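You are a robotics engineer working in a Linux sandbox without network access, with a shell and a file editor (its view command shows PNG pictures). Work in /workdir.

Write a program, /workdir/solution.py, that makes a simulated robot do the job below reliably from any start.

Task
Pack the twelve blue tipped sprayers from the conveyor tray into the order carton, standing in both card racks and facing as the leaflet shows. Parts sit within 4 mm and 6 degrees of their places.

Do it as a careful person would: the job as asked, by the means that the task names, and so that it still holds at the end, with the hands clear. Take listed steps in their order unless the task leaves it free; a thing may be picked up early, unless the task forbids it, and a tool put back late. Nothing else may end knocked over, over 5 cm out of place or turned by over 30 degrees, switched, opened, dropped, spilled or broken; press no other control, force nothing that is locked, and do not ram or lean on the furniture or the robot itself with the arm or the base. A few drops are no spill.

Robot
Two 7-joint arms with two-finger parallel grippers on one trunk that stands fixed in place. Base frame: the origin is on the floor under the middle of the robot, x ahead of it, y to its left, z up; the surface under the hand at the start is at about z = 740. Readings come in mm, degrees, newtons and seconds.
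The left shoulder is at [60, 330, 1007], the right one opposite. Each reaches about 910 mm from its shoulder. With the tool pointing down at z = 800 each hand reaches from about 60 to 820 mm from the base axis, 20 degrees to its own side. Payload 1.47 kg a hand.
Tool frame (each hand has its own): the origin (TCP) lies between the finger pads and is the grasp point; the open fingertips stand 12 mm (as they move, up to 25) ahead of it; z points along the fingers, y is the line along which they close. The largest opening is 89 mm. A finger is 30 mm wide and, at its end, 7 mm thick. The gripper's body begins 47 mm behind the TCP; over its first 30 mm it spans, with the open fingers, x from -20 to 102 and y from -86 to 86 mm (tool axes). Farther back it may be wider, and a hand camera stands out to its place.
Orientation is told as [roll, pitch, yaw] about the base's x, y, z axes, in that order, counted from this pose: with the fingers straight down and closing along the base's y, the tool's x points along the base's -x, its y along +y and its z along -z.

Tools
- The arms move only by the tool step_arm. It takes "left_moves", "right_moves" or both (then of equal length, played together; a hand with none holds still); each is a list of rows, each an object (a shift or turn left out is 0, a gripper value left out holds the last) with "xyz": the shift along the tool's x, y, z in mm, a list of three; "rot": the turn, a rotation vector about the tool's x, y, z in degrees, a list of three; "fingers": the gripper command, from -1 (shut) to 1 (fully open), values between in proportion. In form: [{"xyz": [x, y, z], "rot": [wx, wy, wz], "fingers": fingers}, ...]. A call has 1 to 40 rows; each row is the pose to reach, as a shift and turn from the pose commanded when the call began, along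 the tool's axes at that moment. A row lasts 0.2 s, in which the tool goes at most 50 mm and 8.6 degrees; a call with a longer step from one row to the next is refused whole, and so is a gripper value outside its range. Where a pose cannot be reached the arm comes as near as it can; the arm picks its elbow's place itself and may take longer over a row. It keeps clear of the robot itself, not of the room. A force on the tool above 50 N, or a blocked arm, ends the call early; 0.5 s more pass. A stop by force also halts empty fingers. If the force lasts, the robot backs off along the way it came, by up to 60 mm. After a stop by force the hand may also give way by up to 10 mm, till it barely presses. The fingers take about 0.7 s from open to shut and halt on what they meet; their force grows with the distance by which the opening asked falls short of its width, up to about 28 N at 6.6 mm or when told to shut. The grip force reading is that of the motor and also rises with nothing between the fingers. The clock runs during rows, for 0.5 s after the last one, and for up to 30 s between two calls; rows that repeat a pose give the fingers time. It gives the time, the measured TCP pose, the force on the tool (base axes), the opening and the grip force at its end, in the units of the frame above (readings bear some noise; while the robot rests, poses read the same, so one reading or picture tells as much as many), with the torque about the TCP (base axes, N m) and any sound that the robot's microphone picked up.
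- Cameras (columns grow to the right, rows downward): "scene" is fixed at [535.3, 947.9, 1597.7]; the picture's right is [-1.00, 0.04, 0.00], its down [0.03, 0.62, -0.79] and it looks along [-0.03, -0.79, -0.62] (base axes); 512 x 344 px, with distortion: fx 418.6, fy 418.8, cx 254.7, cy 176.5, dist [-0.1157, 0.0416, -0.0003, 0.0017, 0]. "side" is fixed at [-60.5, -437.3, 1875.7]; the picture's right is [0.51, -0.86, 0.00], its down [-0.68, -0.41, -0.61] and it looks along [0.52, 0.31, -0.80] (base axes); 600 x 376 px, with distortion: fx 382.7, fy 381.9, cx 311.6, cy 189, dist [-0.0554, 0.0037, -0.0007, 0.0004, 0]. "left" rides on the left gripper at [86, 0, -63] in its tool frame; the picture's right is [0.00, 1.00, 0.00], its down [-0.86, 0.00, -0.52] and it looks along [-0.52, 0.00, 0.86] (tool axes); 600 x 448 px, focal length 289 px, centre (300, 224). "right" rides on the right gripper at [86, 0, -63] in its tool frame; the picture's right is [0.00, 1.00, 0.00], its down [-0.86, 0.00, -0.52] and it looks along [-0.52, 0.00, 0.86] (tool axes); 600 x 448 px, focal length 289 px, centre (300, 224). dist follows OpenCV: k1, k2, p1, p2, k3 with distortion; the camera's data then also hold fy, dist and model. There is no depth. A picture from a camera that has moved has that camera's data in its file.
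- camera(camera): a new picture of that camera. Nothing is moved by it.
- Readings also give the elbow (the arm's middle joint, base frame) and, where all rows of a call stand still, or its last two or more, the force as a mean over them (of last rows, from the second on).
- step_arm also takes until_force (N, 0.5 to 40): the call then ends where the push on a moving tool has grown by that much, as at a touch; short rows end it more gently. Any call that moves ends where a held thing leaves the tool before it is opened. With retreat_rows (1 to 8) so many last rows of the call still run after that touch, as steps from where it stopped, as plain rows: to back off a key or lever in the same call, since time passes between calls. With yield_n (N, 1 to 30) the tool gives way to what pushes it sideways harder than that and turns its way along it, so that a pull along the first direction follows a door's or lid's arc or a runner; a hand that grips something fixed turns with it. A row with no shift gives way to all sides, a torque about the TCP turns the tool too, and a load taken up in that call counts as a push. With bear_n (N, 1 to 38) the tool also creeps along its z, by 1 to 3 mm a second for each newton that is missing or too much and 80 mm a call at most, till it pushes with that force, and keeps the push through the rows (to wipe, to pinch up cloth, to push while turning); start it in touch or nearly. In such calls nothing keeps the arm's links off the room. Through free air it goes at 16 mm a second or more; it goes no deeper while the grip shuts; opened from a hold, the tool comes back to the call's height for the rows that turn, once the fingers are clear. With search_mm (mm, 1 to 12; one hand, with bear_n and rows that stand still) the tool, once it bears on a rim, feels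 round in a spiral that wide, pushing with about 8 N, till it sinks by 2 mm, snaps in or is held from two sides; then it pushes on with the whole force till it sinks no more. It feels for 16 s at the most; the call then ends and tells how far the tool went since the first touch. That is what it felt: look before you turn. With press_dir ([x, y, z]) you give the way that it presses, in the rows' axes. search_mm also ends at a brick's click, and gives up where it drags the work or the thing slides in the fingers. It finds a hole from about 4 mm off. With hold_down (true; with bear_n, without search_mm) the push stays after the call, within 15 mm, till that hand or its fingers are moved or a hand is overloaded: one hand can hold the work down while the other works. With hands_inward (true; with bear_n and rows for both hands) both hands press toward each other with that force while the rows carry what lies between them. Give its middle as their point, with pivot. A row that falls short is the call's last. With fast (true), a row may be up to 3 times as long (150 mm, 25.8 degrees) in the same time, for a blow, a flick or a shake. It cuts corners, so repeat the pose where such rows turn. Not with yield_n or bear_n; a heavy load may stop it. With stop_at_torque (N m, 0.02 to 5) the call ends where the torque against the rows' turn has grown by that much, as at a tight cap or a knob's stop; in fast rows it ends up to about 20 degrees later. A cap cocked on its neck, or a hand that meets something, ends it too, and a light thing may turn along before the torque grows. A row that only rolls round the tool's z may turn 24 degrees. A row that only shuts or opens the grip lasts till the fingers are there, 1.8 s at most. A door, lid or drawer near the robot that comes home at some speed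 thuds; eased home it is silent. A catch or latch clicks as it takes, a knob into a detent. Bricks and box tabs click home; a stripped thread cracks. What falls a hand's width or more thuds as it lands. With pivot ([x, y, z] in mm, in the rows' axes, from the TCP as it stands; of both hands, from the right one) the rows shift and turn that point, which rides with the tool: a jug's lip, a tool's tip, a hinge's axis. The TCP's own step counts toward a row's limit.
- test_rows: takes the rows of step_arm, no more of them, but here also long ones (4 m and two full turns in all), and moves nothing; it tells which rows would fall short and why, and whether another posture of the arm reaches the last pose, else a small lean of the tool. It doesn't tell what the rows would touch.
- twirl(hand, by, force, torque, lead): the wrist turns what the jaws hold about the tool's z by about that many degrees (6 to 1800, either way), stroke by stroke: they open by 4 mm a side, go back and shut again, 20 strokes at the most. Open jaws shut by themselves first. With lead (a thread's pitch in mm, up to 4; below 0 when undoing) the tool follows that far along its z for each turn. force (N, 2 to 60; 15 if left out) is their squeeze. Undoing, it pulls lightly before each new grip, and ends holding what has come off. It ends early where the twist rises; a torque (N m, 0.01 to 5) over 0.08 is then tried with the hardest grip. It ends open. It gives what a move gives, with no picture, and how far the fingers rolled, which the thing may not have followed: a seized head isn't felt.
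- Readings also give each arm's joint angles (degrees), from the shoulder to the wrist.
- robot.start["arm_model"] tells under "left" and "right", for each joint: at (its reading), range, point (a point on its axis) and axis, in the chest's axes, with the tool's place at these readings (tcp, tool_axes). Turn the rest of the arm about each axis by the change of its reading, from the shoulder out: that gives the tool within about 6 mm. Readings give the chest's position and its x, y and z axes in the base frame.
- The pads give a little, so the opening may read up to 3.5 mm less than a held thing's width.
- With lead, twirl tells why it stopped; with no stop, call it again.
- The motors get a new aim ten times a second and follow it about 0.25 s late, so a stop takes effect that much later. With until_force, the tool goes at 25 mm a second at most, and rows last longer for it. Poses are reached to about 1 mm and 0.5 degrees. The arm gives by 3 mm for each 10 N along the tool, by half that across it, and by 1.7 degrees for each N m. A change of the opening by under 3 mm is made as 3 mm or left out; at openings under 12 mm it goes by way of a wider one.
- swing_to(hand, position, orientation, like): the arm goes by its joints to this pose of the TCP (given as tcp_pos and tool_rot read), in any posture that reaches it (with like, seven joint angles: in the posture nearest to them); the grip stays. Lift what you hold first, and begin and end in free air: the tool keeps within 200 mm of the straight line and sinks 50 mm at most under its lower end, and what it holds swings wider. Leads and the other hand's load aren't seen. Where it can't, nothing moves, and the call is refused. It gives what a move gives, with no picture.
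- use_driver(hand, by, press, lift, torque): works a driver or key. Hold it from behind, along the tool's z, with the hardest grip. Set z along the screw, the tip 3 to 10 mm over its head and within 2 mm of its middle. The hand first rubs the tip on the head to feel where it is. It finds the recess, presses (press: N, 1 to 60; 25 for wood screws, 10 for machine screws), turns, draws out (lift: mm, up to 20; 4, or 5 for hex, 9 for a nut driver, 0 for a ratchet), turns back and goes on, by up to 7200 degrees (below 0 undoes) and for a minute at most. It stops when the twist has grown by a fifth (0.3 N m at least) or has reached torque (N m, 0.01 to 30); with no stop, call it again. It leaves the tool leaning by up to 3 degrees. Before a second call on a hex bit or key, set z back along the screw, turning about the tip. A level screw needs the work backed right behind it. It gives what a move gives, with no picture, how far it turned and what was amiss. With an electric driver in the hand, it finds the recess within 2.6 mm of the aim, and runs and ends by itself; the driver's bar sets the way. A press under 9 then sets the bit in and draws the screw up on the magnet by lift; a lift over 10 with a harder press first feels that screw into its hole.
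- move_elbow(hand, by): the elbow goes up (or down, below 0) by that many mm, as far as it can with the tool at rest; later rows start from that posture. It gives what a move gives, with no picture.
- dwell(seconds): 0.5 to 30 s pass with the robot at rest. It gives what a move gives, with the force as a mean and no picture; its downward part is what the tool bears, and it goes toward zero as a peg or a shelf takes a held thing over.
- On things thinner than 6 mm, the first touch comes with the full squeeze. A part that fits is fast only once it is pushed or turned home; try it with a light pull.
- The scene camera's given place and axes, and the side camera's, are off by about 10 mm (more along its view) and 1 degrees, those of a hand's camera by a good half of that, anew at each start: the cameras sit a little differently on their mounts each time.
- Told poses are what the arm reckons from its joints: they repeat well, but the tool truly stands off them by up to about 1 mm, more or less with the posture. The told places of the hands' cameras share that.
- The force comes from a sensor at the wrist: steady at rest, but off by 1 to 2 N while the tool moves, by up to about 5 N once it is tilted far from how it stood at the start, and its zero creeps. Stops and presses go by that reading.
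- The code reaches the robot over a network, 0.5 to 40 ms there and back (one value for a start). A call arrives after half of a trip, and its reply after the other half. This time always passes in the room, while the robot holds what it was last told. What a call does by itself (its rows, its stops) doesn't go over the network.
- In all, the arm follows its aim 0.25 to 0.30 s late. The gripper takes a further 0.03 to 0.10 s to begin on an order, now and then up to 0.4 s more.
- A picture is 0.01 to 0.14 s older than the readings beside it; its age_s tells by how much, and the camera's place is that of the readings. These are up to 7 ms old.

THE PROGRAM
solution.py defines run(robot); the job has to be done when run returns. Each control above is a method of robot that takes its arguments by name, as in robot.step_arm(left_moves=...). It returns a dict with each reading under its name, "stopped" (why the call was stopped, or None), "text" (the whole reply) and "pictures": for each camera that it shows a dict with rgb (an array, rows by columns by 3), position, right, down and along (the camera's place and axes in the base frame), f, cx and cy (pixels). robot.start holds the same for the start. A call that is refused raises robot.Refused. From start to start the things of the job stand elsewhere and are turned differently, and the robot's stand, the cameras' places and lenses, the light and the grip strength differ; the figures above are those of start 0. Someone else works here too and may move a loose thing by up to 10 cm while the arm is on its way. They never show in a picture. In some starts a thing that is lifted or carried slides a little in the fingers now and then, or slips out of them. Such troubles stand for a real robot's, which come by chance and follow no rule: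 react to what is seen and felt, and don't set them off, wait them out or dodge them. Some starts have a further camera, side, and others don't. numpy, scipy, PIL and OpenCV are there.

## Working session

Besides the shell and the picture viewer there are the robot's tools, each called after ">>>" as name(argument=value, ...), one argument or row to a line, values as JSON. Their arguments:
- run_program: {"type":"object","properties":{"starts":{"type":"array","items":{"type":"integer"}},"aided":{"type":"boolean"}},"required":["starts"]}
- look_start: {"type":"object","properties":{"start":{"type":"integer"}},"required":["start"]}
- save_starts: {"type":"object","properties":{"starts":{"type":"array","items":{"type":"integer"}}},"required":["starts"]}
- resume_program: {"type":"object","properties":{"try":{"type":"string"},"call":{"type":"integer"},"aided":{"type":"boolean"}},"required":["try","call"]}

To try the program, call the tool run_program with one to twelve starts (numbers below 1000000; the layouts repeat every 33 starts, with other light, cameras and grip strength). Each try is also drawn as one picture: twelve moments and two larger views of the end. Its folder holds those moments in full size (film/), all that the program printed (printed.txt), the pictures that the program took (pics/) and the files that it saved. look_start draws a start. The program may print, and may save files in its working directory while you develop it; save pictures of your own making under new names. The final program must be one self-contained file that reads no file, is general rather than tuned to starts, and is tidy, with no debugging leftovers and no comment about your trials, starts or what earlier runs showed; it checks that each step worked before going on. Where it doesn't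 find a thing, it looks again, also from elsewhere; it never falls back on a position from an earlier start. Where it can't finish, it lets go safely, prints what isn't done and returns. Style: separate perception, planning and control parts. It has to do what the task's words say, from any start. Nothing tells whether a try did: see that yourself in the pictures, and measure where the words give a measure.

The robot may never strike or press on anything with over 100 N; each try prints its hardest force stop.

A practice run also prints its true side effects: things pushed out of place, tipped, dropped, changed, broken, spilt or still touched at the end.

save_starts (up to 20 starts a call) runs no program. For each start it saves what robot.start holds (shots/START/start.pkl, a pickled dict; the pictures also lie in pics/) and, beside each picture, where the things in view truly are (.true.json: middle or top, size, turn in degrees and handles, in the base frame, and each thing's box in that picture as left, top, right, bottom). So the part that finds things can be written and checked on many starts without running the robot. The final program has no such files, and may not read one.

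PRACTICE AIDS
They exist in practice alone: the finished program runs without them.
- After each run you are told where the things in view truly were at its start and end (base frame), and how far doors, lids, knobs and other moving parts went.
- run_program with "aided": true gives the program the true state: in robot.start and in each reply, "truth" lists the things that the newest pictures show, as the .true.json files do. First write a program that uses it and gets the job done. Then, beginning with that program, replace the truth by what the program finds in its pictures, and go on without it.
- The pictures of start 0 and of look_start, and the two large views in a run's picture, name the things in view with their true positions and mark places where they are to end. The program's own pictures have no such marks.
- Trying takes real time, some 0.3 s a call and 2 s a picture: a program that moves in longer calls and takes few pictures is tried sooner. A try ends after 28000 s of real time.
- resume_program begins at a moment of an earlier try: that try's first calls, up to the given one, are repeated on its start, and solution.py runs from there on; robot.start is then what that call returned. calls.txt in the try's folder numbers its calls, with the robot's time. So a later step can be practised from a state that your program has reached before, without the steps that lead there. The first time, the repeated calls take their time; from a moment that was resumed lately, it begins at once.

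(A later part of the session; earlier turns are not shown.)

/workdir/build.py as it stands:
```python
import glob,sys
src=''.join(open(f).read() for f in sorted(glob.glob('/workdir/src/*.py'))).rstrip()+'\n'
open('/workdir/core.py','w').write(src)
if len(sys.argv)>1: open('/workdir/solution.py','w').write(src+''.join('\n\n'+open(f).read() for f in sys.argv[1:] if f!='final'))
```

```bash
cd /workdir && cat src/f_job.py
```

```text
# ======================================================================================
# The job
# ======================================================================================

TABLE_DECK_Z = TABLE_Z + RACK_HEIGHT
CARTON_DECK_Z = CARTON_FLOOR_Z + RACK_HEIGHT


class Packer:
    def __init__(self, robot):
        self.left, self.right = Arm(robot, "left"), Arm(robot, "right")
        self.carton = None
        self.racks = []              # poses of the racks in the carton, left one first
        self.rack_offset = np.eye(4)     # where the hand has to bring a rack against where it is then seen
        self.tray = []               # poses of the sprayers that wait in the tray
        self.seats = {}              # for the places that hold a sprayer, where its seat was found
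        self.hole_offsets = collections.defaultdict(list)    # by heading: a hole seen from near against from afar
        self.packed = set()          # places whose sprayer was seen to sit right
        self.lost = False            # a sprayer has slipped out of a hand

    # ---- Looking around -------------------------------------------------------------

    def calibrate(self, arm, x, y, deck_z):
        for dx, dy, height in ((0, 0, 340), (-30, 20, 320), (10, -20, 380)):
            views = [arm.look_from(pose) for pose in survey_points(arm.hand, x + dx, y + dy, deck_z + height)]
            mount = find_mount(views, deck_z)
            if mount is not None:
                arm.mount = mount
                return
        raise Trouble(f"the {arm.hand} camera could not be calibrated on the racks")

    def find_loose_racks(self, spread=ON_A_LEVEL):
        """The racks that stand on the table, the one nearest to the carton first."""
        for x, y in ((590, -430), (600, -280), (560, -600), (480, -430)):
            view = self.right.look_from(viewpoint("right", x, y, 1190, 60))
            racks = [pose for pose, _ in find_racks(view, TABLE_DECK_Z, spread)
                     if self.carton is None or flat_distance(pose, self.carton) > 120]
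            if racks:
                return sorted(racks, key=lambda pose: -pose[1, 3])
        return []

    def find_carton(self):
        for x, y in ((590, -100), (560, -200), (600, 0)):
            view = self.right.look_from(viewpoint("right", x, y, 1220, 60))
            rough = spot_carton(view, shift(x, y), 200, 2)
            self.carton = fit_carton(self.right.look_from(viewpoint("right", *rough[:2, 3], 1150, 90)), rough)
            if self.carton is not None:
                return
        raise Trouble("the carton was not found")

    def views_into_carton(self):
        """Views from several sides, in each of which the carton has been measured anew."""
        for dx, dy, heading in ((0, -55, 90), (-50, -20, 45), (-30, 0, 0)):
            view = self.right.look_from(viewpoint("right", *self.carton[:2, 3] + [dx, dy], 1175, heading))
            carton = fit_carton(view, self.carton)
            if carton is not None:
                self.carton = carton
                yield view

    def look_around(self):
        self.left.go_home()
        self.right.go_home()
        racks = self.find_loose_racks((8, 8, 8, 1, 1, 3))
        if not racks:
            raise Trouble("no rack was found on the table")
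        self.calibrate(self.right, *np.mean([pose[:2, 3] for pose in racks], axis=0), TABLE_DECK_Z)
        self.find_carton()

    # ---- Racks ----------------------------------------------------------------------

    def count_racks(self, expected, reckoned=None):
        """Measures the racks that stand in the carton. `reckoned` is where the hand has just left one."""
        self.racks = []
        for view in self.views_into_carton():
            racks = [pose for pose, _ in find_racks(view, CARTON_DECK_Z) if flat_distance(pose, self.carton) < 70]
            self.racks = max(self.racks, sorted(racks, key=lambda pose: -pose[1, 3]), key=len)
            if len(racks) >= expected:
                break
        for rack in self.racks:
            if reckoned is not None and flat_distance(rack, reckoned) < 4:
                self.rack_offset = shift(reckoned[0, 3] - rack[0, 3])

    def take_rack(self, rack, goals):
        """Grips a rack on the table by its tab, following it if it is moved meanwhile."""
        arm = self.right
        for _ in range(5):
            grip, tilt = plan_rack_grip(rack, TAB_GRIP_HEIGHT, goals)
            view = arm.look_from(within_reach("right", shift(0, 0, 115) @ rack_grip(rack, grip, tilt)), opening=40)
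            seen = [pose for pose, _ in find_racks(view, TABLE_DECK_Z) if flat_distance(pose, rack) < 125]
            if not seen:
                raise Trouble("a rack is no longer where it was")
            former, rack = rack, min(seen, key=lambda pose: flat_distance(pose, rack))
            if (gap(former, rack) > (4, 3)).any():
                continue
            tool = rack_grip(rack, grip, tilt)
            if (rack_is_at(arm.look_from(shift(0, 0, 45) @ tool, step=20), rack) and not arm.feel(tool)
                    and rack_is_at(arm.look(), rack) and arm.seize(inverse(grip), TAB_WIDTHS)):
                return
            arm.rise(tool[2, 3] + 45, step=15)
        raise Trouble("a rack could not be gripped")

    def check_rack_grip(self):
        arm = self.right
        view = arm.look()
        pose = fit_held_rack(view, view.tool @ arm.held)
        if pose is not None:
            arm.held = inverse(view.tool) @ pose

    def lower_rack(self, slot, entry):
        """Lowers the held rack into the carton beside its slot, moves it over and sets it down."""
        arm = self.right

        def tool(x, y, height):
            return self.rack_offset @ slot @ shift(x, y, height) @ inverse(arm.held)

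        arm.move(shift(0, 0, 40) @ arm.aim, step=15)
        arm.rise(tool(0, 0, RACK_CARRY_HEIGHT)[2, 3], step=25)
        for x in (0, 0, 2.5, -2.5):
            arm.move(tool(x, entry, RACK_CARRY_HEIGHT), step=30)
            self.check_rack_grip()
            arm.move(tool(x, entry, 156))
            if not arm.feel(tool(x, entry, 130), step=3):
                break
        else:
            raise Trouble("a rack does not go into the carton")
        if abs(entry) > 10:
            arm.feel(tool(0, entry, 16))
        arm.feel(tool(0, 0, 16 if abs(entry) > 10 else 130))
        arm.feel(tool(0, 0, 16))
        self.check_rack_grip()
        arm.feel(tool(0, 0, 7), step=2)
        arm.touch(tool(0, 0, -1), step=2)
        if (arm.pose @ arm.held)[2, 3] > CARTON_DECK_Z + 6:
            raise Trouble("a rack does not go down to the carton's floor")
        return self.release_rack(arm.held, 24)

    def release_rack(self, held, opening):
        """Lets go of a rack that stands. Gives its pose as the hand reckons it."""
        arm = self.right
        reckoned = arm.pose @ held
        arm.set_fingers(opening)
        arm.back_off(45)
        arm.rise(1040)
        return reckoned

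    def shift_rack(self, rack, slot):
        """Nips the tab of a rack that stands in the carton, and slides it to its slot."""
        arm = self.right
        rack, slot = self.rack_offset @ rack, self.rack_offset @ slot
        grip, tilt = plan_rack_grip(rack, TAB_NIP_HEIGHT, [slot])
        tool = rack_grip(rack, grip, tilt)
        arm.move(within_reach("right", shift(0, 0, 80) @ tool), shift(0, 0, 30) @ tool, opening=14)
        if arm.feel(tool) or not arm.seize(inverse(grip), TAB_WIDTHS):
            raise Trouble("a rack's tab could not be gripped")
        with contextlib.suppress(Trouble):
            arm.lift(2.5)
            arm.feel(shift(0, 0, 2.5) @ slot @ grip)
            arm.touch(shift(0, 0, -0.5) @ slot @ grip, step=1)
        return self.release_rack(inverse(grip), 14)

    def pack_rack(self, index):
        """Sees to it that a rack stands in this slot, unless one does already."""
        if len(self.racks) <= index:
            slot, entry = slot_of(self.carton, index), (-80, 3)[index]
            if self.right.held is None:
                racks = self.find_loose_racks()
                if not racks:
                    raise Trouble("no rack was found on the table")
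                self.take_rack(racks[0], [slot @ shift(0, 0, 16), slot @ shift(0, entry, RACK_CARRY_HEIGHT)])
            self.count_racks(index + 1, self.lower_rack(slot, entry))
        for tolerance in (1.8, 2.2, 2.6, None):
            if len(self.racks) <= index:
                raise Trouble("a rack is not seen in the carton")
            errors = [rack_error(rack, slot_of(self.carton, k)) for k, rack in enumerate(self.racks)]
            worst = int(np.argmax(errors))
            if tolerance is None or errors[worst] < tolerance:
                break
            self.count_racks(index + 1, self.shift_rack(self.racks[worst], slot_of(self.carton, worst)))
        if errors[worst] > 4:
            raise Trouble("a rack does not stay in its slot")
        self.right.go_home()

    def after_rack_trouble(self):
        """Puts a rack that is still held back, and sees where the racks are now."""
        if self.right.held is not None:
            self.right.lift(max(0.0, 984 - (self.right.pose @ self.right.held)[2, 3]))
            self.right.put_back()
        self.right.rise(1040, step=20)
        self.right.go_home()
        self.count_racks(len(self.racks) + 1)

    # ---- Sprayers -------------------------------------------------------------------

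    def find_in_tray(self):
        """The blue tipped sprayers in the tray, those nearest to the robot first."""
        x, y = self.carton[:2, 3] + [0, 320]
        wanted, sprayers = len(PLACES) - len(self.seats) - (self.right.held is not None), []
        for dx, dy in ((-10, 0), (-70, -50), (50, 60), (50, -50), (-70, 60), (0, 180)):
            view = self.left.look_from(viewpoint("left", x + dx, y + dy, 1190, 90))
            for pose in find_upright_sprayers(view, TRAY_DECK_Z, (x - 250, x + 250), (y - 200, y + 350)):
                if all(flat_distance(pose, other) > 25 for other in sprayers):
                    sprayers.append(pose)
            if len(sprayers) >= wanted:
                break
        nearest = min((pose[0, 3] for pose in sprayers), default=0)
        return sorted(sprayers, key=lambda pose: (round((pose[0, 3] - nearest) / 55), pose[1, 3]))

    def look_at_sprayer(self, arm, seat, fit):
        """Measures the sprayer that stands at or near this seat. Gives None if there is none."""
        tilt = Passage(arm.hand, seat).tilt
        way = []
        if flat_distance(arm.pose, seat) > 60:
            way = [within_reach(arm.hand, shift(0, 0, 150) @ seat @ SPRAYER_GRIP)]
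        for back, height in ((0, 85), (15, 110), (-15, 70)):
            above = seat @ shift(-back, 0, height) @ SPRAYER_GRIP
            view = arm.look_from(*way, within_reach(arm.hand, tipped(above, tilt, above[:3, 3])), opening=42)
            pose, share = fit(view, seat)
            if share > GOOD_FIT:
                return pose
            way = []
        return None

    def check_grip(self, arm, view):
        """Measures the held sprayer anew. Tells whether it has slid in the fingers."""
        seen, share = fit_held_sprayer(view, view.tool @ arm.held)
        if share < GOOD_FIT:
            return False
        former, now = arm.held, inverse(view.tool) @ seen
        # The head is centred between the fingers, so what it seems to be off by is the camera's own error.
        arm.mount = view.mount = shift(-carry(now, HEAD_MIDDLE)[1]) @ view.mount
        arm.held = between_fingers(now)
        return np.linalg.norm(carry(arm.held, TUBE_TIP) - carry(former, TUBE_TIP)) > 1.5

    def grip_sprayer(self, arm, sprayer, seat, play, tilt=0.0):
        """Closes the fingers on a sprayer's head, straightening it over its seat."""
        standing = upright(*carry(sprayer, HEAD_MIDDLE), yaw_of(seat)) @ inverse(shift(*HEAD_MIDDLE))
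        passage = Passage(arm.hand, seat, tilt=tilt)
        around = astride(standing, SPRAYER_GRIP, passage.tilt)
        for inward in np.sign(passage.tilt) * np.array([0, 2, 4]):
            arm.move(within_reach(arm.hand, shift(-inward, 0, OVER_HEAD) @ around), step=15,
                     opening=opening_astride(passage.tilt, play))
            if not arm.feel(shift(-inward) @ around) or arm.pose[2, 3] < around[2, 3] + 6:
                break
        else:
            raise Trouble("the fingers do not get around a sprayer")
        along, _, up = (inverse(seat) @ standing)[:3, 3]
        closing = seat @ shift(along, 0, up) @ inverse(seat) @ passage.tool(0)
        if gap(closing, arm.aim)[0] > 1.5:
            arm.touch(closing, step=2, force=5)
        if not arm.seize(between_fingers(inverse(standing @ SPRAYER_GRIP) @ sprayer), HEAD_WIDTHS):
            raise Trouble("the fingers did not close on a sprayer's head")
        self.check_grip(arm, arm.look())

    def take_sprayer(self, arm, seat, fit):
        """Draws the sprayer that stands at this seat out of its hole."""
        sprayer = self.look_at_sprayer(arm, seat, fit)
        if sprayer is None:
            raise Trouble("a sprayer is no longer where it was")
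        seat = sprayer if tilt_of(sprayer) < 0.1 else upright(*seat[:3, 3], yaw_of(sprayer))
        self.grip_sprayer(arm, sprayer, seat, ROOMY)
        passage = Passage(arm.hand, seat, arm.held)
        arm.move(*(passage.tool(lift) for lift in (10, 40, TUBE_LENGTH + 14)), step=20)
        arm.move(passage.aloft(CARRY_TIP_Z))

    def free_beside(self, place):
        taken = {other[:2] for other in self.seats}
        return [hole for hole in range(len(HOLES)) if abs(hole - place.hole) == 1 and (place.rack, hole) not in taken]

    def bring_over(self, arm, place):
        """Carries the held sprayer to where the camera sees its hole. Gives the seat."""
        for back, nearer in ((85, 0), (100, 20), (75, -20)):
            behind = shift(-nearer, 0, 0) @ seat_of(self.racks[place.rack], place) @ shift(-back, 0, 0)
            view = arm.look_from(Passage(arm.hand, behind, arm.held).aloft(CARRY_TIP_Z))
            self.check_grip(arm, view)
            rack, seen = refit_rack(view, self.racks[place.rack], place.hole, [place.hole] + self.free_beside(place))
            if place.hole in seen:
                self.racks[place.rack] = rack
                offset = np.median(self.hole_offsets[place.heading][-3:] or [(0, 0)], axis=0)
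                return shift(*offset) @ seat_of(rack, place)
        raise Trouble("the next hole is not seen to be free")

    def sight_hole(self, arm, view, place, seat):
        """The seat as measured from close by on the free holes beside it; the sprayer hides its own."""
        sprayer, far = view.tool @ arm.held, seat_of(self.racks[place.rack], place)
        rack, seen = refit_rack(view, shift(*seat[:2, 3] - far[:2, 3]) @ self.racks[place.rack], place.hole,
                                self.free_beside(place), lambda points: behind_sprayer(view, sprayer, points))
        return seat_of(rack, place) if seen else seat

    def thread_tube(self, arm, place, seat):
        """Lowers the tube through the hole. Gives the seat under the spot where it went in."""
        def passage():
            return Passage(arm.hand, seat @ nudge, arm.held, wall_tilt(place))

        way = [Passage(arm.hand, seat, arm.held).aloft(905)]
        for nudge in [np.eye(4)] * 2 + ring(4, 4) + ring(7, 8):
            for _ in range(3):
                view, way = arm.look_from(*way, passage().tool(TUBE_LENGTH + 18), step=25), []
                if not self.check_grip(arm, view):
                    break
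            arm.touch(passage().tool(TUBE_LENGTH + 12), passage().tool(TUBE_LENGTH - 12), step=3, force=2)
            if passage().lift_at(arm.pose) < TUBE_LENGTH - 6:
                return seat @ nudge
            arm.lift(10)
        raise Trouble("a sprayer's tube does not find its hole")

    def set_down(self, arm, place, seat):
        """Lowers the collar into its recess, feeling around if it lands on the deck, and lets go."""
        arm.touch(Passage(arm.hand, seat, arm.held, wall_tilt(place)).tool(14))
        nudges = [np.eye(4)] * 2 + ring(1.4, 4) + ring(2.4, 6) + [np.eye(4)]
        for nudge in nudges:
            view = arm.look()
            self.check_grip(arm, view)
            seat = self.sight_hole(arm, view, place, seat)
            passage = Passage(arm.hand, seat @ nudge, arm.held, wall_tilt(place))
            arm.touch(passage.tool(9), passage.tool(-0.5), step=2, force=2)
            height = passage.lift_at(arm.pose)
            if height < RECESS_DEPTH / 2 or nudge is nudges[-1] and height < RECESS_DEPTH + 2:
                break
            arm.lift(max(14 - height, 4))
        else:
            raise Trouble("a sprayer does not go down to its seat")
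        self.seats[place] = passage.seat
        arm.set_fingers(opening_astride(passage.tilt, SNUG))
        # A tipped sprayer is pushed up, and rights itself between the fingers as they rise.
        if abs(passage.tilt) > WALL_TILT:
            arm.move(astride(passage.seat, passage.grip, passage.tilt), step=2)
        arm.move(shift(0, 0, OVER_HEAD) @ arm.aim, step=7)

    def put(self, arm, place):
        seat = self.thread_tube(arm, place, self.bring_over(arm, place))
        self.set_down(arm, place, seat)
        far = seat_of(self.racks[place.rack], place)
        self.hole_offsets[place.heading].append(self.seats[place][:2, 3] - far[:2, 3])

    def settle(self, arm, place):
        """Checks that the sprayer at this place sits right, and sets it anew if it does not."""
        for attempt in range(4):
            seat = self.seats[place]
            sprayer = self.look_at_sprayer(arm, seat, fit_sprayer_in_hole)
            if sprayer is None:
                del self.seats[place]
                self.lost = True
                raise Trouble("a sprayer is not seen in its hole")
            if sits_right(sprayer, seat, 1 + attempt / 8):
                self.packed.add(place)
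                return
            if attempt < 3:
                turned = yaw_of(inverse(seat) @ sprayer)
                self.grip_sprayer(arm, sprayer, seat @ turn("z", turned - np.clip(turned, -6, 6)), SNUG, wall_tilt(place))
                del self.seats[place]
                arm.lift(10, step=5)
                self.set_down(arm, place, seat)
        raise Trouble("a sprayer does not sit right")

    def load_left_hand(self):
        if self.left.held is None:
            self.tray = self.tray or self.find_in_tray()
            if not self.tray:
                raise Trouble("no blue tipped sprayer is left in the tray")
            self.take_sprayer(self.left, self.tray.pop(0), fit_upright_sprayer)

    def load_right_hand(self):
        if self.right.held is None:
            if RELAY not in self.seats:
                self.load_left_hand()
                self.put(self.left, RELAY)
            self.left.go_home()
            try:
                self.take_sprayer(self.right, self.seats[RELAY], fit_sprayer_in_hole)
            finally:
                del self.seats[RELAY]

    def pack_sprayer(self, place):
        """Sees to it that a sprayer sits right at this place, going on from wherever things are."""
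        arm = self.right if place.heading > 0 else self.left
        if place not in self.seats:
            self.load_right_hand() if arm is self.right else self.load_left_hand()
            self.put(arm, place)
        self.settle(arm, place)
        arm.go_home()

    def after_sprayer_trouble(self, place):
        """Gets the hands clear and sees where the sprayer that was on its way is now."""
        self.clear_hands()
        self.tray = []
        if self.left.held is not None or self.right.held is not None or place in self.seats:
            return
        arm = self.right if place.heading > 0 else self.left
        for spot in [place] + [RELAY] * (arm is self.right):
            seat = seat_of(self.racks[spot.rack], spot)
            if spot not in self.seats and self.look_at_sprayer(arm, seat, fit_sprayer_in_hole) is not None:
                self.seats[spot] = seat
        arm.go_home()

    # ---- The whole ------------------------------------------------------------------

    def clear_hands(self):
        """Draws both hands out of the work and to their waiting places, with what they hold."""
        for arm in sorted((self.left, self.right), key=lambda arm: -gap(HOME[arm.hand][0], arm.pose)[0]):
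            if arm.pose[2, 3] < 990:
                arm.back_off(30) if arm.held is None else arm.lift(TUBE_LENGTH + 10)
            arm.go_home()

    def measure_sprayers(self):
        """The poses of those packed sprayers that are seen upright."""
        sprayers = {}
        for view in self.views_into_carton():
            for place in self.packed - set(sprayers):
                pose, share = fit_upright_sprayer(view, seat_of(slot_of(self.carton, place.rack), place))
                if share > GOOD_FIT:
                    sprayers[place] = inverse(self.carton) @ pose
            if len(sprayers) == len(self.packed):
                break
        return {place: self.carton @ pose for place, pose in sprayers.items()}

    def inspect(self):
        """Measures the packed carton from above. Centres a rack that has crept, and unmarks what does not sit right."""
        for attempt in range(4):
            sprayers = self.measure_sprayers()
            doubtful, crept = self.packed - set(sprayers), []
            for index in range(len(self.racks)):
                own = {place: pose for place, pose in sprayers.items() if place.rack == index}
                if len(own) < 3:
                    continue
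                slot = slot_of(self.carton, index)
                rack = rack_under(slot, own)
                for place, sprayer in own.items():
                    if not sits_right(sprayer, seat_of(rack, place), 1.3):
                        doubtful.add(place)
                    self.seats[place] = seat_of(rack, place)
                self.racks[index] = rack
                crept.append((rack_error(rack, slot), index))
            error, index = max(crept, default=(0, 0))
            if attempt == 3 or error < 1.6 + 0.2 * attempt:
                break
            self.shift_rack(self.racks[index], slot_of(self.carton, index))
        self.packed -= doubtful
        self.right.go_home()

    def insist(self, step, recover, tries):
        """Does a step, getting over what goes wrong in it. Tells whether it was done."""
        for _ in range(tries):
            try:
                step()
                return True
            except Trouble as trouble:
                print("Trouble:", trouble)
            with contextlib.suppress(Trouble):
                recover()
        return False

    def calibrate_left(self):
        self.calibrate(self.left, *self.carton[:2, 3] + [-20, 0], CARTON_DECK_Z)
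        self.left.go_home()

    def work(self):
        if not (self.insist(self.look_around, self.clear_hands, 2)
                and all(self.insist(lambda: self.pack_rack(index), self.after_rack_trouble, 6) for index in (0, 1))
                and self.insist(self.calibrate_left, self.clear_hands, 2)):
            return
        for _ in range(2):
            for place in PLACES:
                if place not in self.packed:
                    self.insist(lambda: self.pack_sprayer(place), lambda: self.after_sprayer_trouble(place), 4)
            self.insist(self.inspect, self.clear_hands, 2)
            if len(self.packed) == len(PLACES):
                return

    def finish(self):
        """Lets go of anything still held, gets the hands clear and tells what is not done."""
        for arm in (self.left, self.right):
            with contextlib.suppress(Trouble):
                if arm.held is not None:
                    arm.put_back()
                arm.go_home()
        missing = [f"{('left', 'right')[index]} rack" for index in range(len(self.racks), 2)]
        missing += [f"sprayer {place.hole + 1} from the near end of the {('left', 'right')[place.rack]} rack"
                    for place in PLACES if place not in self.packed]
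        print("Not done: " + "; ".join(missing) if missing else "Both racks and all twelve sprayers are packed.")


def run(robot):
    packer = Packer(robot)
    try:
        packer.work()
    finally:
        packer.finish()
```

```bash
cd /workdir && cat dev/stray.py dev/x_drop.py dev/hook.py dev/t_stray.py dev/sub.py dev/s.sh dev/t_show.py dev/data.py
```

```text
def dark_ovals(view):
    """Middles and longest radii, in pixels, of the picture's dark oval patches."""
    light = view.layers["light"]
    depth = cv2.morphologyEx(light, cv2.MORPH_BLACKHAT, np.ones((61, 61), np.uint8))
    ovals = []
    for level in np.arange(0.1, 0.9, 0.07):
        contours, _ = cv2.findContours((depth > level).astype(np.uint8), cv2.RETR_LIST, cv2.CHAIN_APPROX_NONE)
        for contour in contours:
            if 14 < len(contour) < 260:
                middle, axes, _ = cv2.fitEllipse(contour)
                filled = cv2.contourArea(contour) / max(np.pi / 4 * np.prod(axes), 1)
                radius = max(axes) / 2
                if (abs(filled - 1) < 0.08 and 3 < radius < 3 * min(axes)
                        and all(np.hypot(*np.subtract(middle, oval[:2])) > 0.5 * oval[2] for oval in ovals)):
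                    ovals.append((*np.add(middle, 0.5), radius))
    return np.reshape(ovals, (-1, 3))


def hole_rows(view):
    """The ends, in the base frame, of rows of three ovals that are spaced and sized like a rack's recesses."""
    ovals, pitch, rows = dark_ovals(view), HOLES[1, 0] - HOLES[0, 0], []
    rays = np.c_[(ovals[:, :2] - view.centre) / view.focal, np.ones(len(ovals))]
    for i, k in itertools.combinations(range(len(ovals)), 2):
        way = ovals[k, :2] - ovals[i, :2]
        length = np.hypot(*way)
        if not (40 < length < 260 and 1.6 < length / (ovals[i, 2] + ovals[k, 2]) < 12):
            continue
        along, beside = ((ovals[:, :2] - ovals[i, :2]) @ np.array([way, way[::-1] * [1, -1]]).T / length ** 2).T
        for share in along[(np.abs(along - 0.5) < 0.1) & (np.abs(beside) < 0.04)]:
            # The middle one halves the row, so the ends' depths are as the parts that it shows at.
            ends = np.array([share * rays[i], (1 - share) * rays[k]])
            rows.append(carry(view.camera, ends * 2 * pitch / np.linalg.norm(ends[1] - ends[0])))
    return rows


def faces(view, rack):
    return unit(view.camera[:3, 3] - rack[:3, 3]) @ rack[:3, 2] > 0.25


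def fit_tumbled_rack(view, start, end):
    """Poses of a rack whose first three holes lie between these points. One view leaves two rolls open."""
    along = unit(end - start)
    across = unit(np.cross(view.camera[:3, 3] - start, along))
    facing = shift(*(start + end) / 2)
    facing[:3, :3] = np.column_stack([along, across, np.cross(along, across)])
    facing = facing @ inverse(shift(*HOLES[1]))
    outline = hole_outline(view, facing, (0, 1, 2))
    for side in (1, -1):
        poses = varied(facing, HOLES[1], rolls=side * np.arange(5, 75, 5))
        pose = poses[outline.contrast(inverse(view.camera) @ poses, 2).sum(axis=1).argmax()]
        pose, share = fit_pose([outline], pose, (3, 3, 10, 10, 8, 2), (3, 2, 1.5), HOLES[1])
        if share > 0.5:
            yield fit_pose([hole_outline(view, pose)], pose, (3, 3, 10, 10, 5, 2), (6, 4, 3, 2, 1.5), HOLES[1])[0]


def find_tumbled_racks(views):
    """Poses of the racks whose holes these views show, however they stand or lie."""
    found = []
    for view in views:
        for row in hole_rows(view):
            for pose in itertools.chain(fit_tumbled_rack(view, *row), fit_tumbled_rack(view, *row[::-1])):
                outlines = [hole_outline(other, pose) for other in views if faces(other, pose)]
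                outlines = [outline for outline in outlines if len(outline.points)]
                pose, _ = fit_pose(outlines, pose, (5, 5, 5, 5, 2, 2), (5, 3, 2, 1.5))
                matched = [holes_matched(outline, pose) for outline in outlines]
                if len(set().union(*matched)) >= 5:
                    found.append((sum(map(len, matched)), pose))
    racks = []
    for _, pose in sorted(found, key=lambda entry: -entry[0]):
        if all(np.linalg.norm(pose[:3, 3] - rack[:3, 3]) > 60 for rack in racks):
            racks.append(pose)
    return racks

import os
RNG = np.random.default_rng(int.from_bytes(os.urandom(4), 'little'))
class Halt(Exception): pass
_lower = Packer.lower_rack
DROPS = {'n': 0, 'skip': RNG.random() < 0.5}
def lower(self, slot, entry):
    arm = self.right
    if DROPS['skip'] and not self.racks or DROPS['n'] >= 3: return _lower(self, slot, entry)
    DROPS['n'] += 1
    tool = lambda x, y, h: self.rack_offset @ slot @ shift(x, y, h) @ inverse(arm.held)
    arm.move(shift(0, 0, 40) @ arm.aim, step=15)
    arm.rise(tool(0, 0, RACK_CARRY_HEIGHT)[2, 3], step=25)
    path = straight_path([arm.aim, tool(0, entry, RACK_CARRY_HEIGHT)], 30)
    y = self.carton[1, 3] + RNG.uniform(-200, -25)
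    path += path[-1:] * 4
    k = next((i for i, p in enumerate(path) if p[1, 3] > y), len(path) - 3)
    rows = [{'xyz': v[:3], 'rot': v[3:], 'fingers': -1 if i < k - 1 else -0.7} for i, v in enumerate(as_vector(inverse(arm.aim) @ p).tolist() for p in path[1:])]
    arm.call(arm.robot.step_arm, right_moves=rows); arm.held = None; arm.aim = arm.pose
    arm.rise(1100)
    found = {}
    cx, cy = self.carton[:2, 3]
    for x, yy, hd in ((cx, cy - 100, 90), (cx - 50, cy - 300, 60)):
        arm.look_from(viewpoint('right', x, yy, 1200, hd))
        for t in STATE['truth']:
            if 'rack' in t['name']: found[tuple(t['centre'])] = t
    log('XD drop', DROPS['n'], 'racks in', len(self.racks), 'at y %.0f' % (y - cy), [(np.round(np.array(t['centre']) - [cx, cy, 0]).tolist(), t['yaw'], t['tilt']) for t in found.values()])
    if any(t['tilt'] > 4 or t['centre'][2] > 820 for t in found.values()):
        t = max(found.values(), key=lambda t: t['tilt']); x, y = t['centre'][:2]
        for dx, dy, z, hd, lean in ((0, 0, 1180, 90, 25), (0, -150, 1120, 90, 45), (0, 150, 1120, 90, 0), (-150, 0, 1150, 0, 40), (0, 120, 1150, -80, 45), (-60, -60, 1100, 45, 30)):
            with contextlib.suppress(Trouble): arm.look_from(viewpoint('right', x + dx, y + dy, z, hd, lean))
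        arm.go_home()
        log('XS', json.dumps({'mount': arm.mount.tolist(), 'bias': arm.bias.tolist(), 'carton': self.carton.tolist(), 'racks': [r.tolist() for r in self.racks], 'call': STATE['n']}))
        raise Halt()
    raise Dropped('test')
Packer.lower_rack = lower
def _run(robot):
    pk = Packer(robot)
    pk.look_around()
    with contextlib.suppress(Halt):
        for index in (0, 1):
            for _ in range(6):
                try: pk.pack_rack(index); break
                except Trouble: pk.after_rack_trouble()
# ---- dev hook ----
import json, sys, time, traceback
np.set_printoptions(precision=1, suppress=True, linewidth=200)
def log(*a):
    with open('log.txt', 'a') as f: print(*a, file=f)
def P6(p):
    e = Rotation.from_matrix(p[:3, :3]).as_euler('xyz', degrees=True)
    return '[%.1f %.1f %.1f | %.1f %.1f %.1f]' % (*p[:3, 3], *e)
STATE = {'n': 0, 'truth': None, 'pic': 0, 'packer': None, 'last': None}
def callers():
    f = sys._getframe(2); names = []
    while f:
        if type(f.f_locals.get('self')).__name__ in ('Packer', 'Arm') and f.f_code.co_name not in ('call', 'play', 'work', 'insist', '__play', '__held', '__sight', '__meas'): names.append(f.f_code.co_name)
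        f = f.f_back
    return names
class Spy:
    def __init__(s, robot):
        s.robot = robot; s.start = robot.start; s.Refused = robot.Refused
    def __getattr__(s, name):
        fn = getattr(s.robot, name)
        def call(**kw):
            names = callers()
            try: r = fn(**kw)
            except s.robot.Refused as e:
                log('REFUSED', name, names[:3], e); raise
            STATE['n'] += 1; STATE['last'] = r
            if r.get('truth'): STATE['truth'] = r['truth']
            hs = [h for h in ('left', 'right') if h + '_moves' in kw or kw.get('hand') == h or kw.get('camera') == h]
            extra = [x[:400].replace('the force on the tool changed by as much as was asked', 'TOUCH').replace('the commanded pose now lies on the row\'s line, as far along as', '~') for x in r['text'].split('\n') if not any(x.startswith(k) for k in ('t:', 'left_', 'right_', 'chest', 'left joints', 'right joints'))]
            if name == 'camera':
                if hs:
                    h = hs[0]; STATE['pic'] += 1
                    pk = STATE['packer']
                    with open('pictruth.jsonl', 'a') as f:
                        print(json.dumps({'n': STATE['n'], 'hand': h, 'tag': names[:4], 'op': getattr(pk, h).opening,
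                                          'mount': getattr(pk, h).mount.tolist(), 'truth': r.get('truth')}), file=f)
                log(STATE['n'], 'PIC', kw['camera'], '<'.join(names[:4]))
            else:
                for h in hs:
                    log(STATE['n'], 't%.0f' % r['t'], h[0], '<'.join(names[:3]), len(kw.get(h + '_moves', [])), r[h + '_tcp_pos'], r[h + '_tool_rot'], 'F', r[h + '_force'], 'op', r[h + '_opening'],
                        'q', np.round(r[h + '_joint angles']).astype(int).tolist(), *extra)
            return r
        return call
def true_near(name, point):
    ts = [t for t in STATE['truth'] or [] if name in t['name']]
    return min(ts, key=lambda t: np.linalg.norm(np.array(t['centre']) - point)) if ts else None
def vs_sprayer(p):
    c = carry(p, [8, 0, 0]); t = true_near('sprayer', c)
    if t is None: return ''
    return 'err %s yaw %.1f tilt %.1f/%s' % (c - t['centre'], wrap(yaw_of(p) - t['yaw']), tilt_of(p), t['tilt'])
def vs_rack(p):
    c = carry(p, [0, 0, -5]); t = true_near('rack', c)
    if t is None: return ''
    return 'err %s yaw %.1f tilt %.1f/%s' % (c - t['centre'], wrap(yaw_of(p) - t['yaw'] - 90, 180), tilt_of(p), t['tilt'])
def spy(name, describe):
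    fn = globals().get(name)
    if fn is None: return
    def wrapped(*a, **k):
        STATE['depth'] = STATE.get('depth', 0) + 1; t = time.process_time()
        try: r = fn(*a, **k)
        finally: STATE['depth'] -= 1
        if STATE['depth'] == 0:
            try: log('    >', name, '%.1fs' % (time.process_time() - t), describe(r, *a))
            except Exception as e: log('    > spy error', name, repr(e))
        return r
    globals()[name] = wrapped
def d_spr(r, *a): return '%s q %.2f %s' % (P6(r[0]), r[1], vs_sprayer(r[0]))
def d_held(r, view, expected, *a): return d_spr(r) + ' vs expected ' + P6(inverse(expected) @ r[0])
def d_rack(r, *a): return 'None' if r is None else P6(r) + ' ' + vs_rack(r)
spy('find_racks', lambda r, *a: '; '.join(d_rack(p) for p, _ in r))
spy('refit_rack', lambda r, *a: d_rack(r[0]) + str(r[1]))
spy('fit_held_rack', lambda r, v, e, *a: d_rack(r) + ('' if r is None else ' vs expected ' + P6(inverse(e) @ r)))
spy('find_mount', lambda r, *a: 'None' if r is None else P6(r) + str(np.round(Rotation.from_matrix(r[:3, :3]).as_rotvec(degrees=True), 2).tolist()))
spy('spot_carton', lambda r, *a: P6(r))
spy('rack_is_at', lambda r, *a: r)
spy('fit_carton', lambda r, *a: ('None' if r is None else P6(r)) + str([(t['name'][13:], t.get('pivot')) for t in STATE['truth'] or [] if 'flap' in t['name']]))
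spy('fit_upright_sprayer', d_spr)
spy('fit_sprayer_in_hole', d_spr)
spy('fit_held_sprayer', d_held)
spy('find_upright_sprayers', lambda r, *a: '%d\n        ' % len(r) + '\n        '.join(P6(p) + ' ' + vs_sprayer(p) for p in r))
_init = Packer.__init__
def __init(self, robot):
    _init(self, robot); STATE['packer'] = self
Packer.__init__ = __init
_trouble = Trouble.__init__
def __trouble(self, *a):
    _trouble(self, *a)
    if callers(): log('TROUBLE', type(self).__name__, *a, callers()[:4])
Trouble.__init__ = __trouble
_run = run
def run(robot):
    try: _run(Spy(robot))
    except Exception:
        log(traceback.format_exc()); print(traceback.format_exc()[-600:])
    log('END calls', STATE['n'], 'pics', STATE['pic'], 'cpu %.0f' % time.process_time())

_play = Arm.play
def __play(self, *a, **k):
    r = _play(self, *a, **k); e = as_vector(inverse(self.aim) @ self.pose)
    if np.abs(e[:3]).max() > .8 or np.abs(e[3:]).max() > .5: log('      aim-err', e)
    return r
Arm.play = __play
_check = Packer.check_grip
def __held(self, arm, view):
    held, m = arm.held, arm.mount; r = _check(self, arm, view)
    log('    > held', 'SLID ' + P6(inverse(held) @ arm.held) if r else 'same', P6(SPRAYER_GRIP @ arm.held), 'dm %.1f' % (arm.mount[0, 3] - m[0, 3]), vs_sprayer(view.tool @ arm.held))
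    return r
Packer.check_grip = __held
_sight = Packer.sight_hole
def __sight(self, arm, view, place, seat):
    r = _sight(self, arm, view, place, seat); log('    > sight', tuple(place), 'NONE' if r is seat else r[:2, 3] - seat[:2, 3]); return r
Packer.sight_hole = __sight
_meas = Packer.measure_sprayers
def __meas(self):
    r = _meas(self); log('    > measured', ' '.join('%d%d:%.1f,%.1f,%.1f' % (k.rack, k.hole, *(v - seat_of(slot_of(self.carton, k.rack), k))[:2, 3], wrap(yaw_of(v) - k.heading)) for k, v in sorted(r.items()))); return r
Packer.measure_sprayers = __meas
import sys,time; sys.path[:0]=['.','dev']
from core import *; from data import *; import draw
import core
if 'find_tumbled_racks' not in dir(core): exec(open('dev/stray.py').read())
np.set_printoptions(precision=1,suppress=True,linewidth=200)
for s in (1,2,5,7,8,10,11,12,13,18):
    D=index('runs/021_start%d'%s)[-8:]
    views=[dview(d) for d in D]
    T={tuple(t['centre']):t for d in D for t in d['truth'] if 'rack' in t['name']}
    t0=time.time(); R=find_tumbled_racks(views)
    print(s,'ovals',[len(dark_ovals(v)) for v in views],'rows',[len(hole_rows(v)) for v in views],'%.1fs'%(time.time()-t0))
    for r in R:
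        c=carry(r,[0,0,-5]); t=min(T.values(),key=lambda t:np.linalg.norm(c-t['centre']))
        os=[hole_outline(v,r) for v in views if faces(v,r)]
        for o in os:
            if len(o.points): o.search(inverse(o.view.camera)@r,1.5)
        print('    ',c,'err',c-t['centre'],'tilt %.0f/%s'%(tilt_of(r),t['tilt']),'yaw %.0f'%yaw_of(r),[len(holes_matched(o,r)) if len(o.points) else '-' for o in os])
    if len(R)!=len(T): print('    truth',[(k,t['tilt']) for k,t in T.items()])
def sub(p,a,b):
    s=open(p).read(); assert s.count(a)==1,(p,a,s.count(a)); open(p,'w').write(s.replace(a,b))
def cut(p,a,b,new):
    s=open(p).read(); assert s.count(a)==1,(p,a,s.count(a)); i=s.index(a); j=s.index(b,i+1) if b else len(s); open(p,'w').write(s[:i]+new+s[j:])
H='src/a_head.py';V='src/b_vision.py';S='src/c_sprayer.py';P='src/d_plan.py';A='src/e_arm.py';J='src/f_job.py'
#!/bin/bash
r=$1; shift
python dev/short.py runs/$r "$@" | grep -v -E "^        \[" | sed 's/stopped in row/sr/; s/(left hand)//; s/(right hand)//; s/; ~ the tool got//'
import sys; sys.path[:0]=['.','dev']
from core import *; from data import *; import draw
D={d['n']:d for d in index(sys.argv[1])}
ims=[]
for n in sys.argv[4:]:
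    im=draw.overlay(picture(D[int(n)]['file'])['rgb'],[],float(sys.argv[3]));cv2.putText(im,n,(5,20),0,.7,(255,255,0),2);ims.append(im)
draw.save(ims,int(sys.argv[2]))
import glob,json,os,numpy as np
from PIL import Image
def picture(f):
    c=json.load(open(f[:-4]+'.json'));c={k:(np.array(v,float) if isinstance(v,list) else v) for k,v in c.items()}
    c['rgb']=np.array(Image.open(f).convert('RGB'));return c
def index(run):
    fs=sorted((f for f in glob.glob(run+'/pics/*.png') if ('left' in f or 'right' in f) and not os.path.basename(f).startswith('000_')),key=lambda f:int(os.path.basename(f).split('_')[0]))
    ds=[json.loads(l) for l in open(run+'/pictruth.jsonl')]
    assert len(fs)==len(ds),(len(fs),len(ds))
    for f,d in zip(fs,ds): d['file']=f;assert d['hand'] in f
    return ds
def view(f,opening=40,mount=np.eye(4)):
    import core
    return core.View(picture(f),mount,opening)
def dview(d):
    import core
    return core.View(picture(d['file']),np.array(d['mount']),d['op'])
def at(run,n): return next(d for d in index(run) if d['n']==n)
```

```bash
cd /workdir && python build.py dev/hook.py && python -c "import ast;ast.parse(open('solution.py').read())" && nproc && ls runs | tail -5 && cat dev/final_err.py
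```

```text
2
021_start4
021_start5
021_start6
021_start7
021_start8
import sys,json; sys.path[:0]=['.','dev']
from core import *
np.set_printoptions(precision=1,suppress=True,linewidth=220,sign=' ',floatmode='fixed')
for run in sys.argv[1:]:
    ds=[json.loads(l) for l in open(run+'/pictruth.jsonl')]
    last=None;C={}
    print(run)
    for d in ds:
        for t in d['truth'] or []:
            if 'flap' in t['name'] and t.get('pivot'): C[t['name'][13:-5]]=t['pivot']
        if 'left' not in C or 'right' not in C: continue
        c=(np.array(C['left'])+C['right'])[:2]/2
        R=sorted([(t['centre'][1]-c[1],t['centre'][0]-c[0],wrap(t['yaw']+90,180)) for t in d['truth'] if 'rack' in t['name'] and abs(t['centre'][1]-c[1])<70 and t['centre'][2]<817])
        s=(tuple(c),[(x,round(y-np.sign(y)*48.5,1),a) for y,x,a in R])
        if len(R)==2 and s!=last: print('  ',d['n'],d['tag'][:2],'carton',c,'racks',np.array(s[1]).tolist());last=s
```

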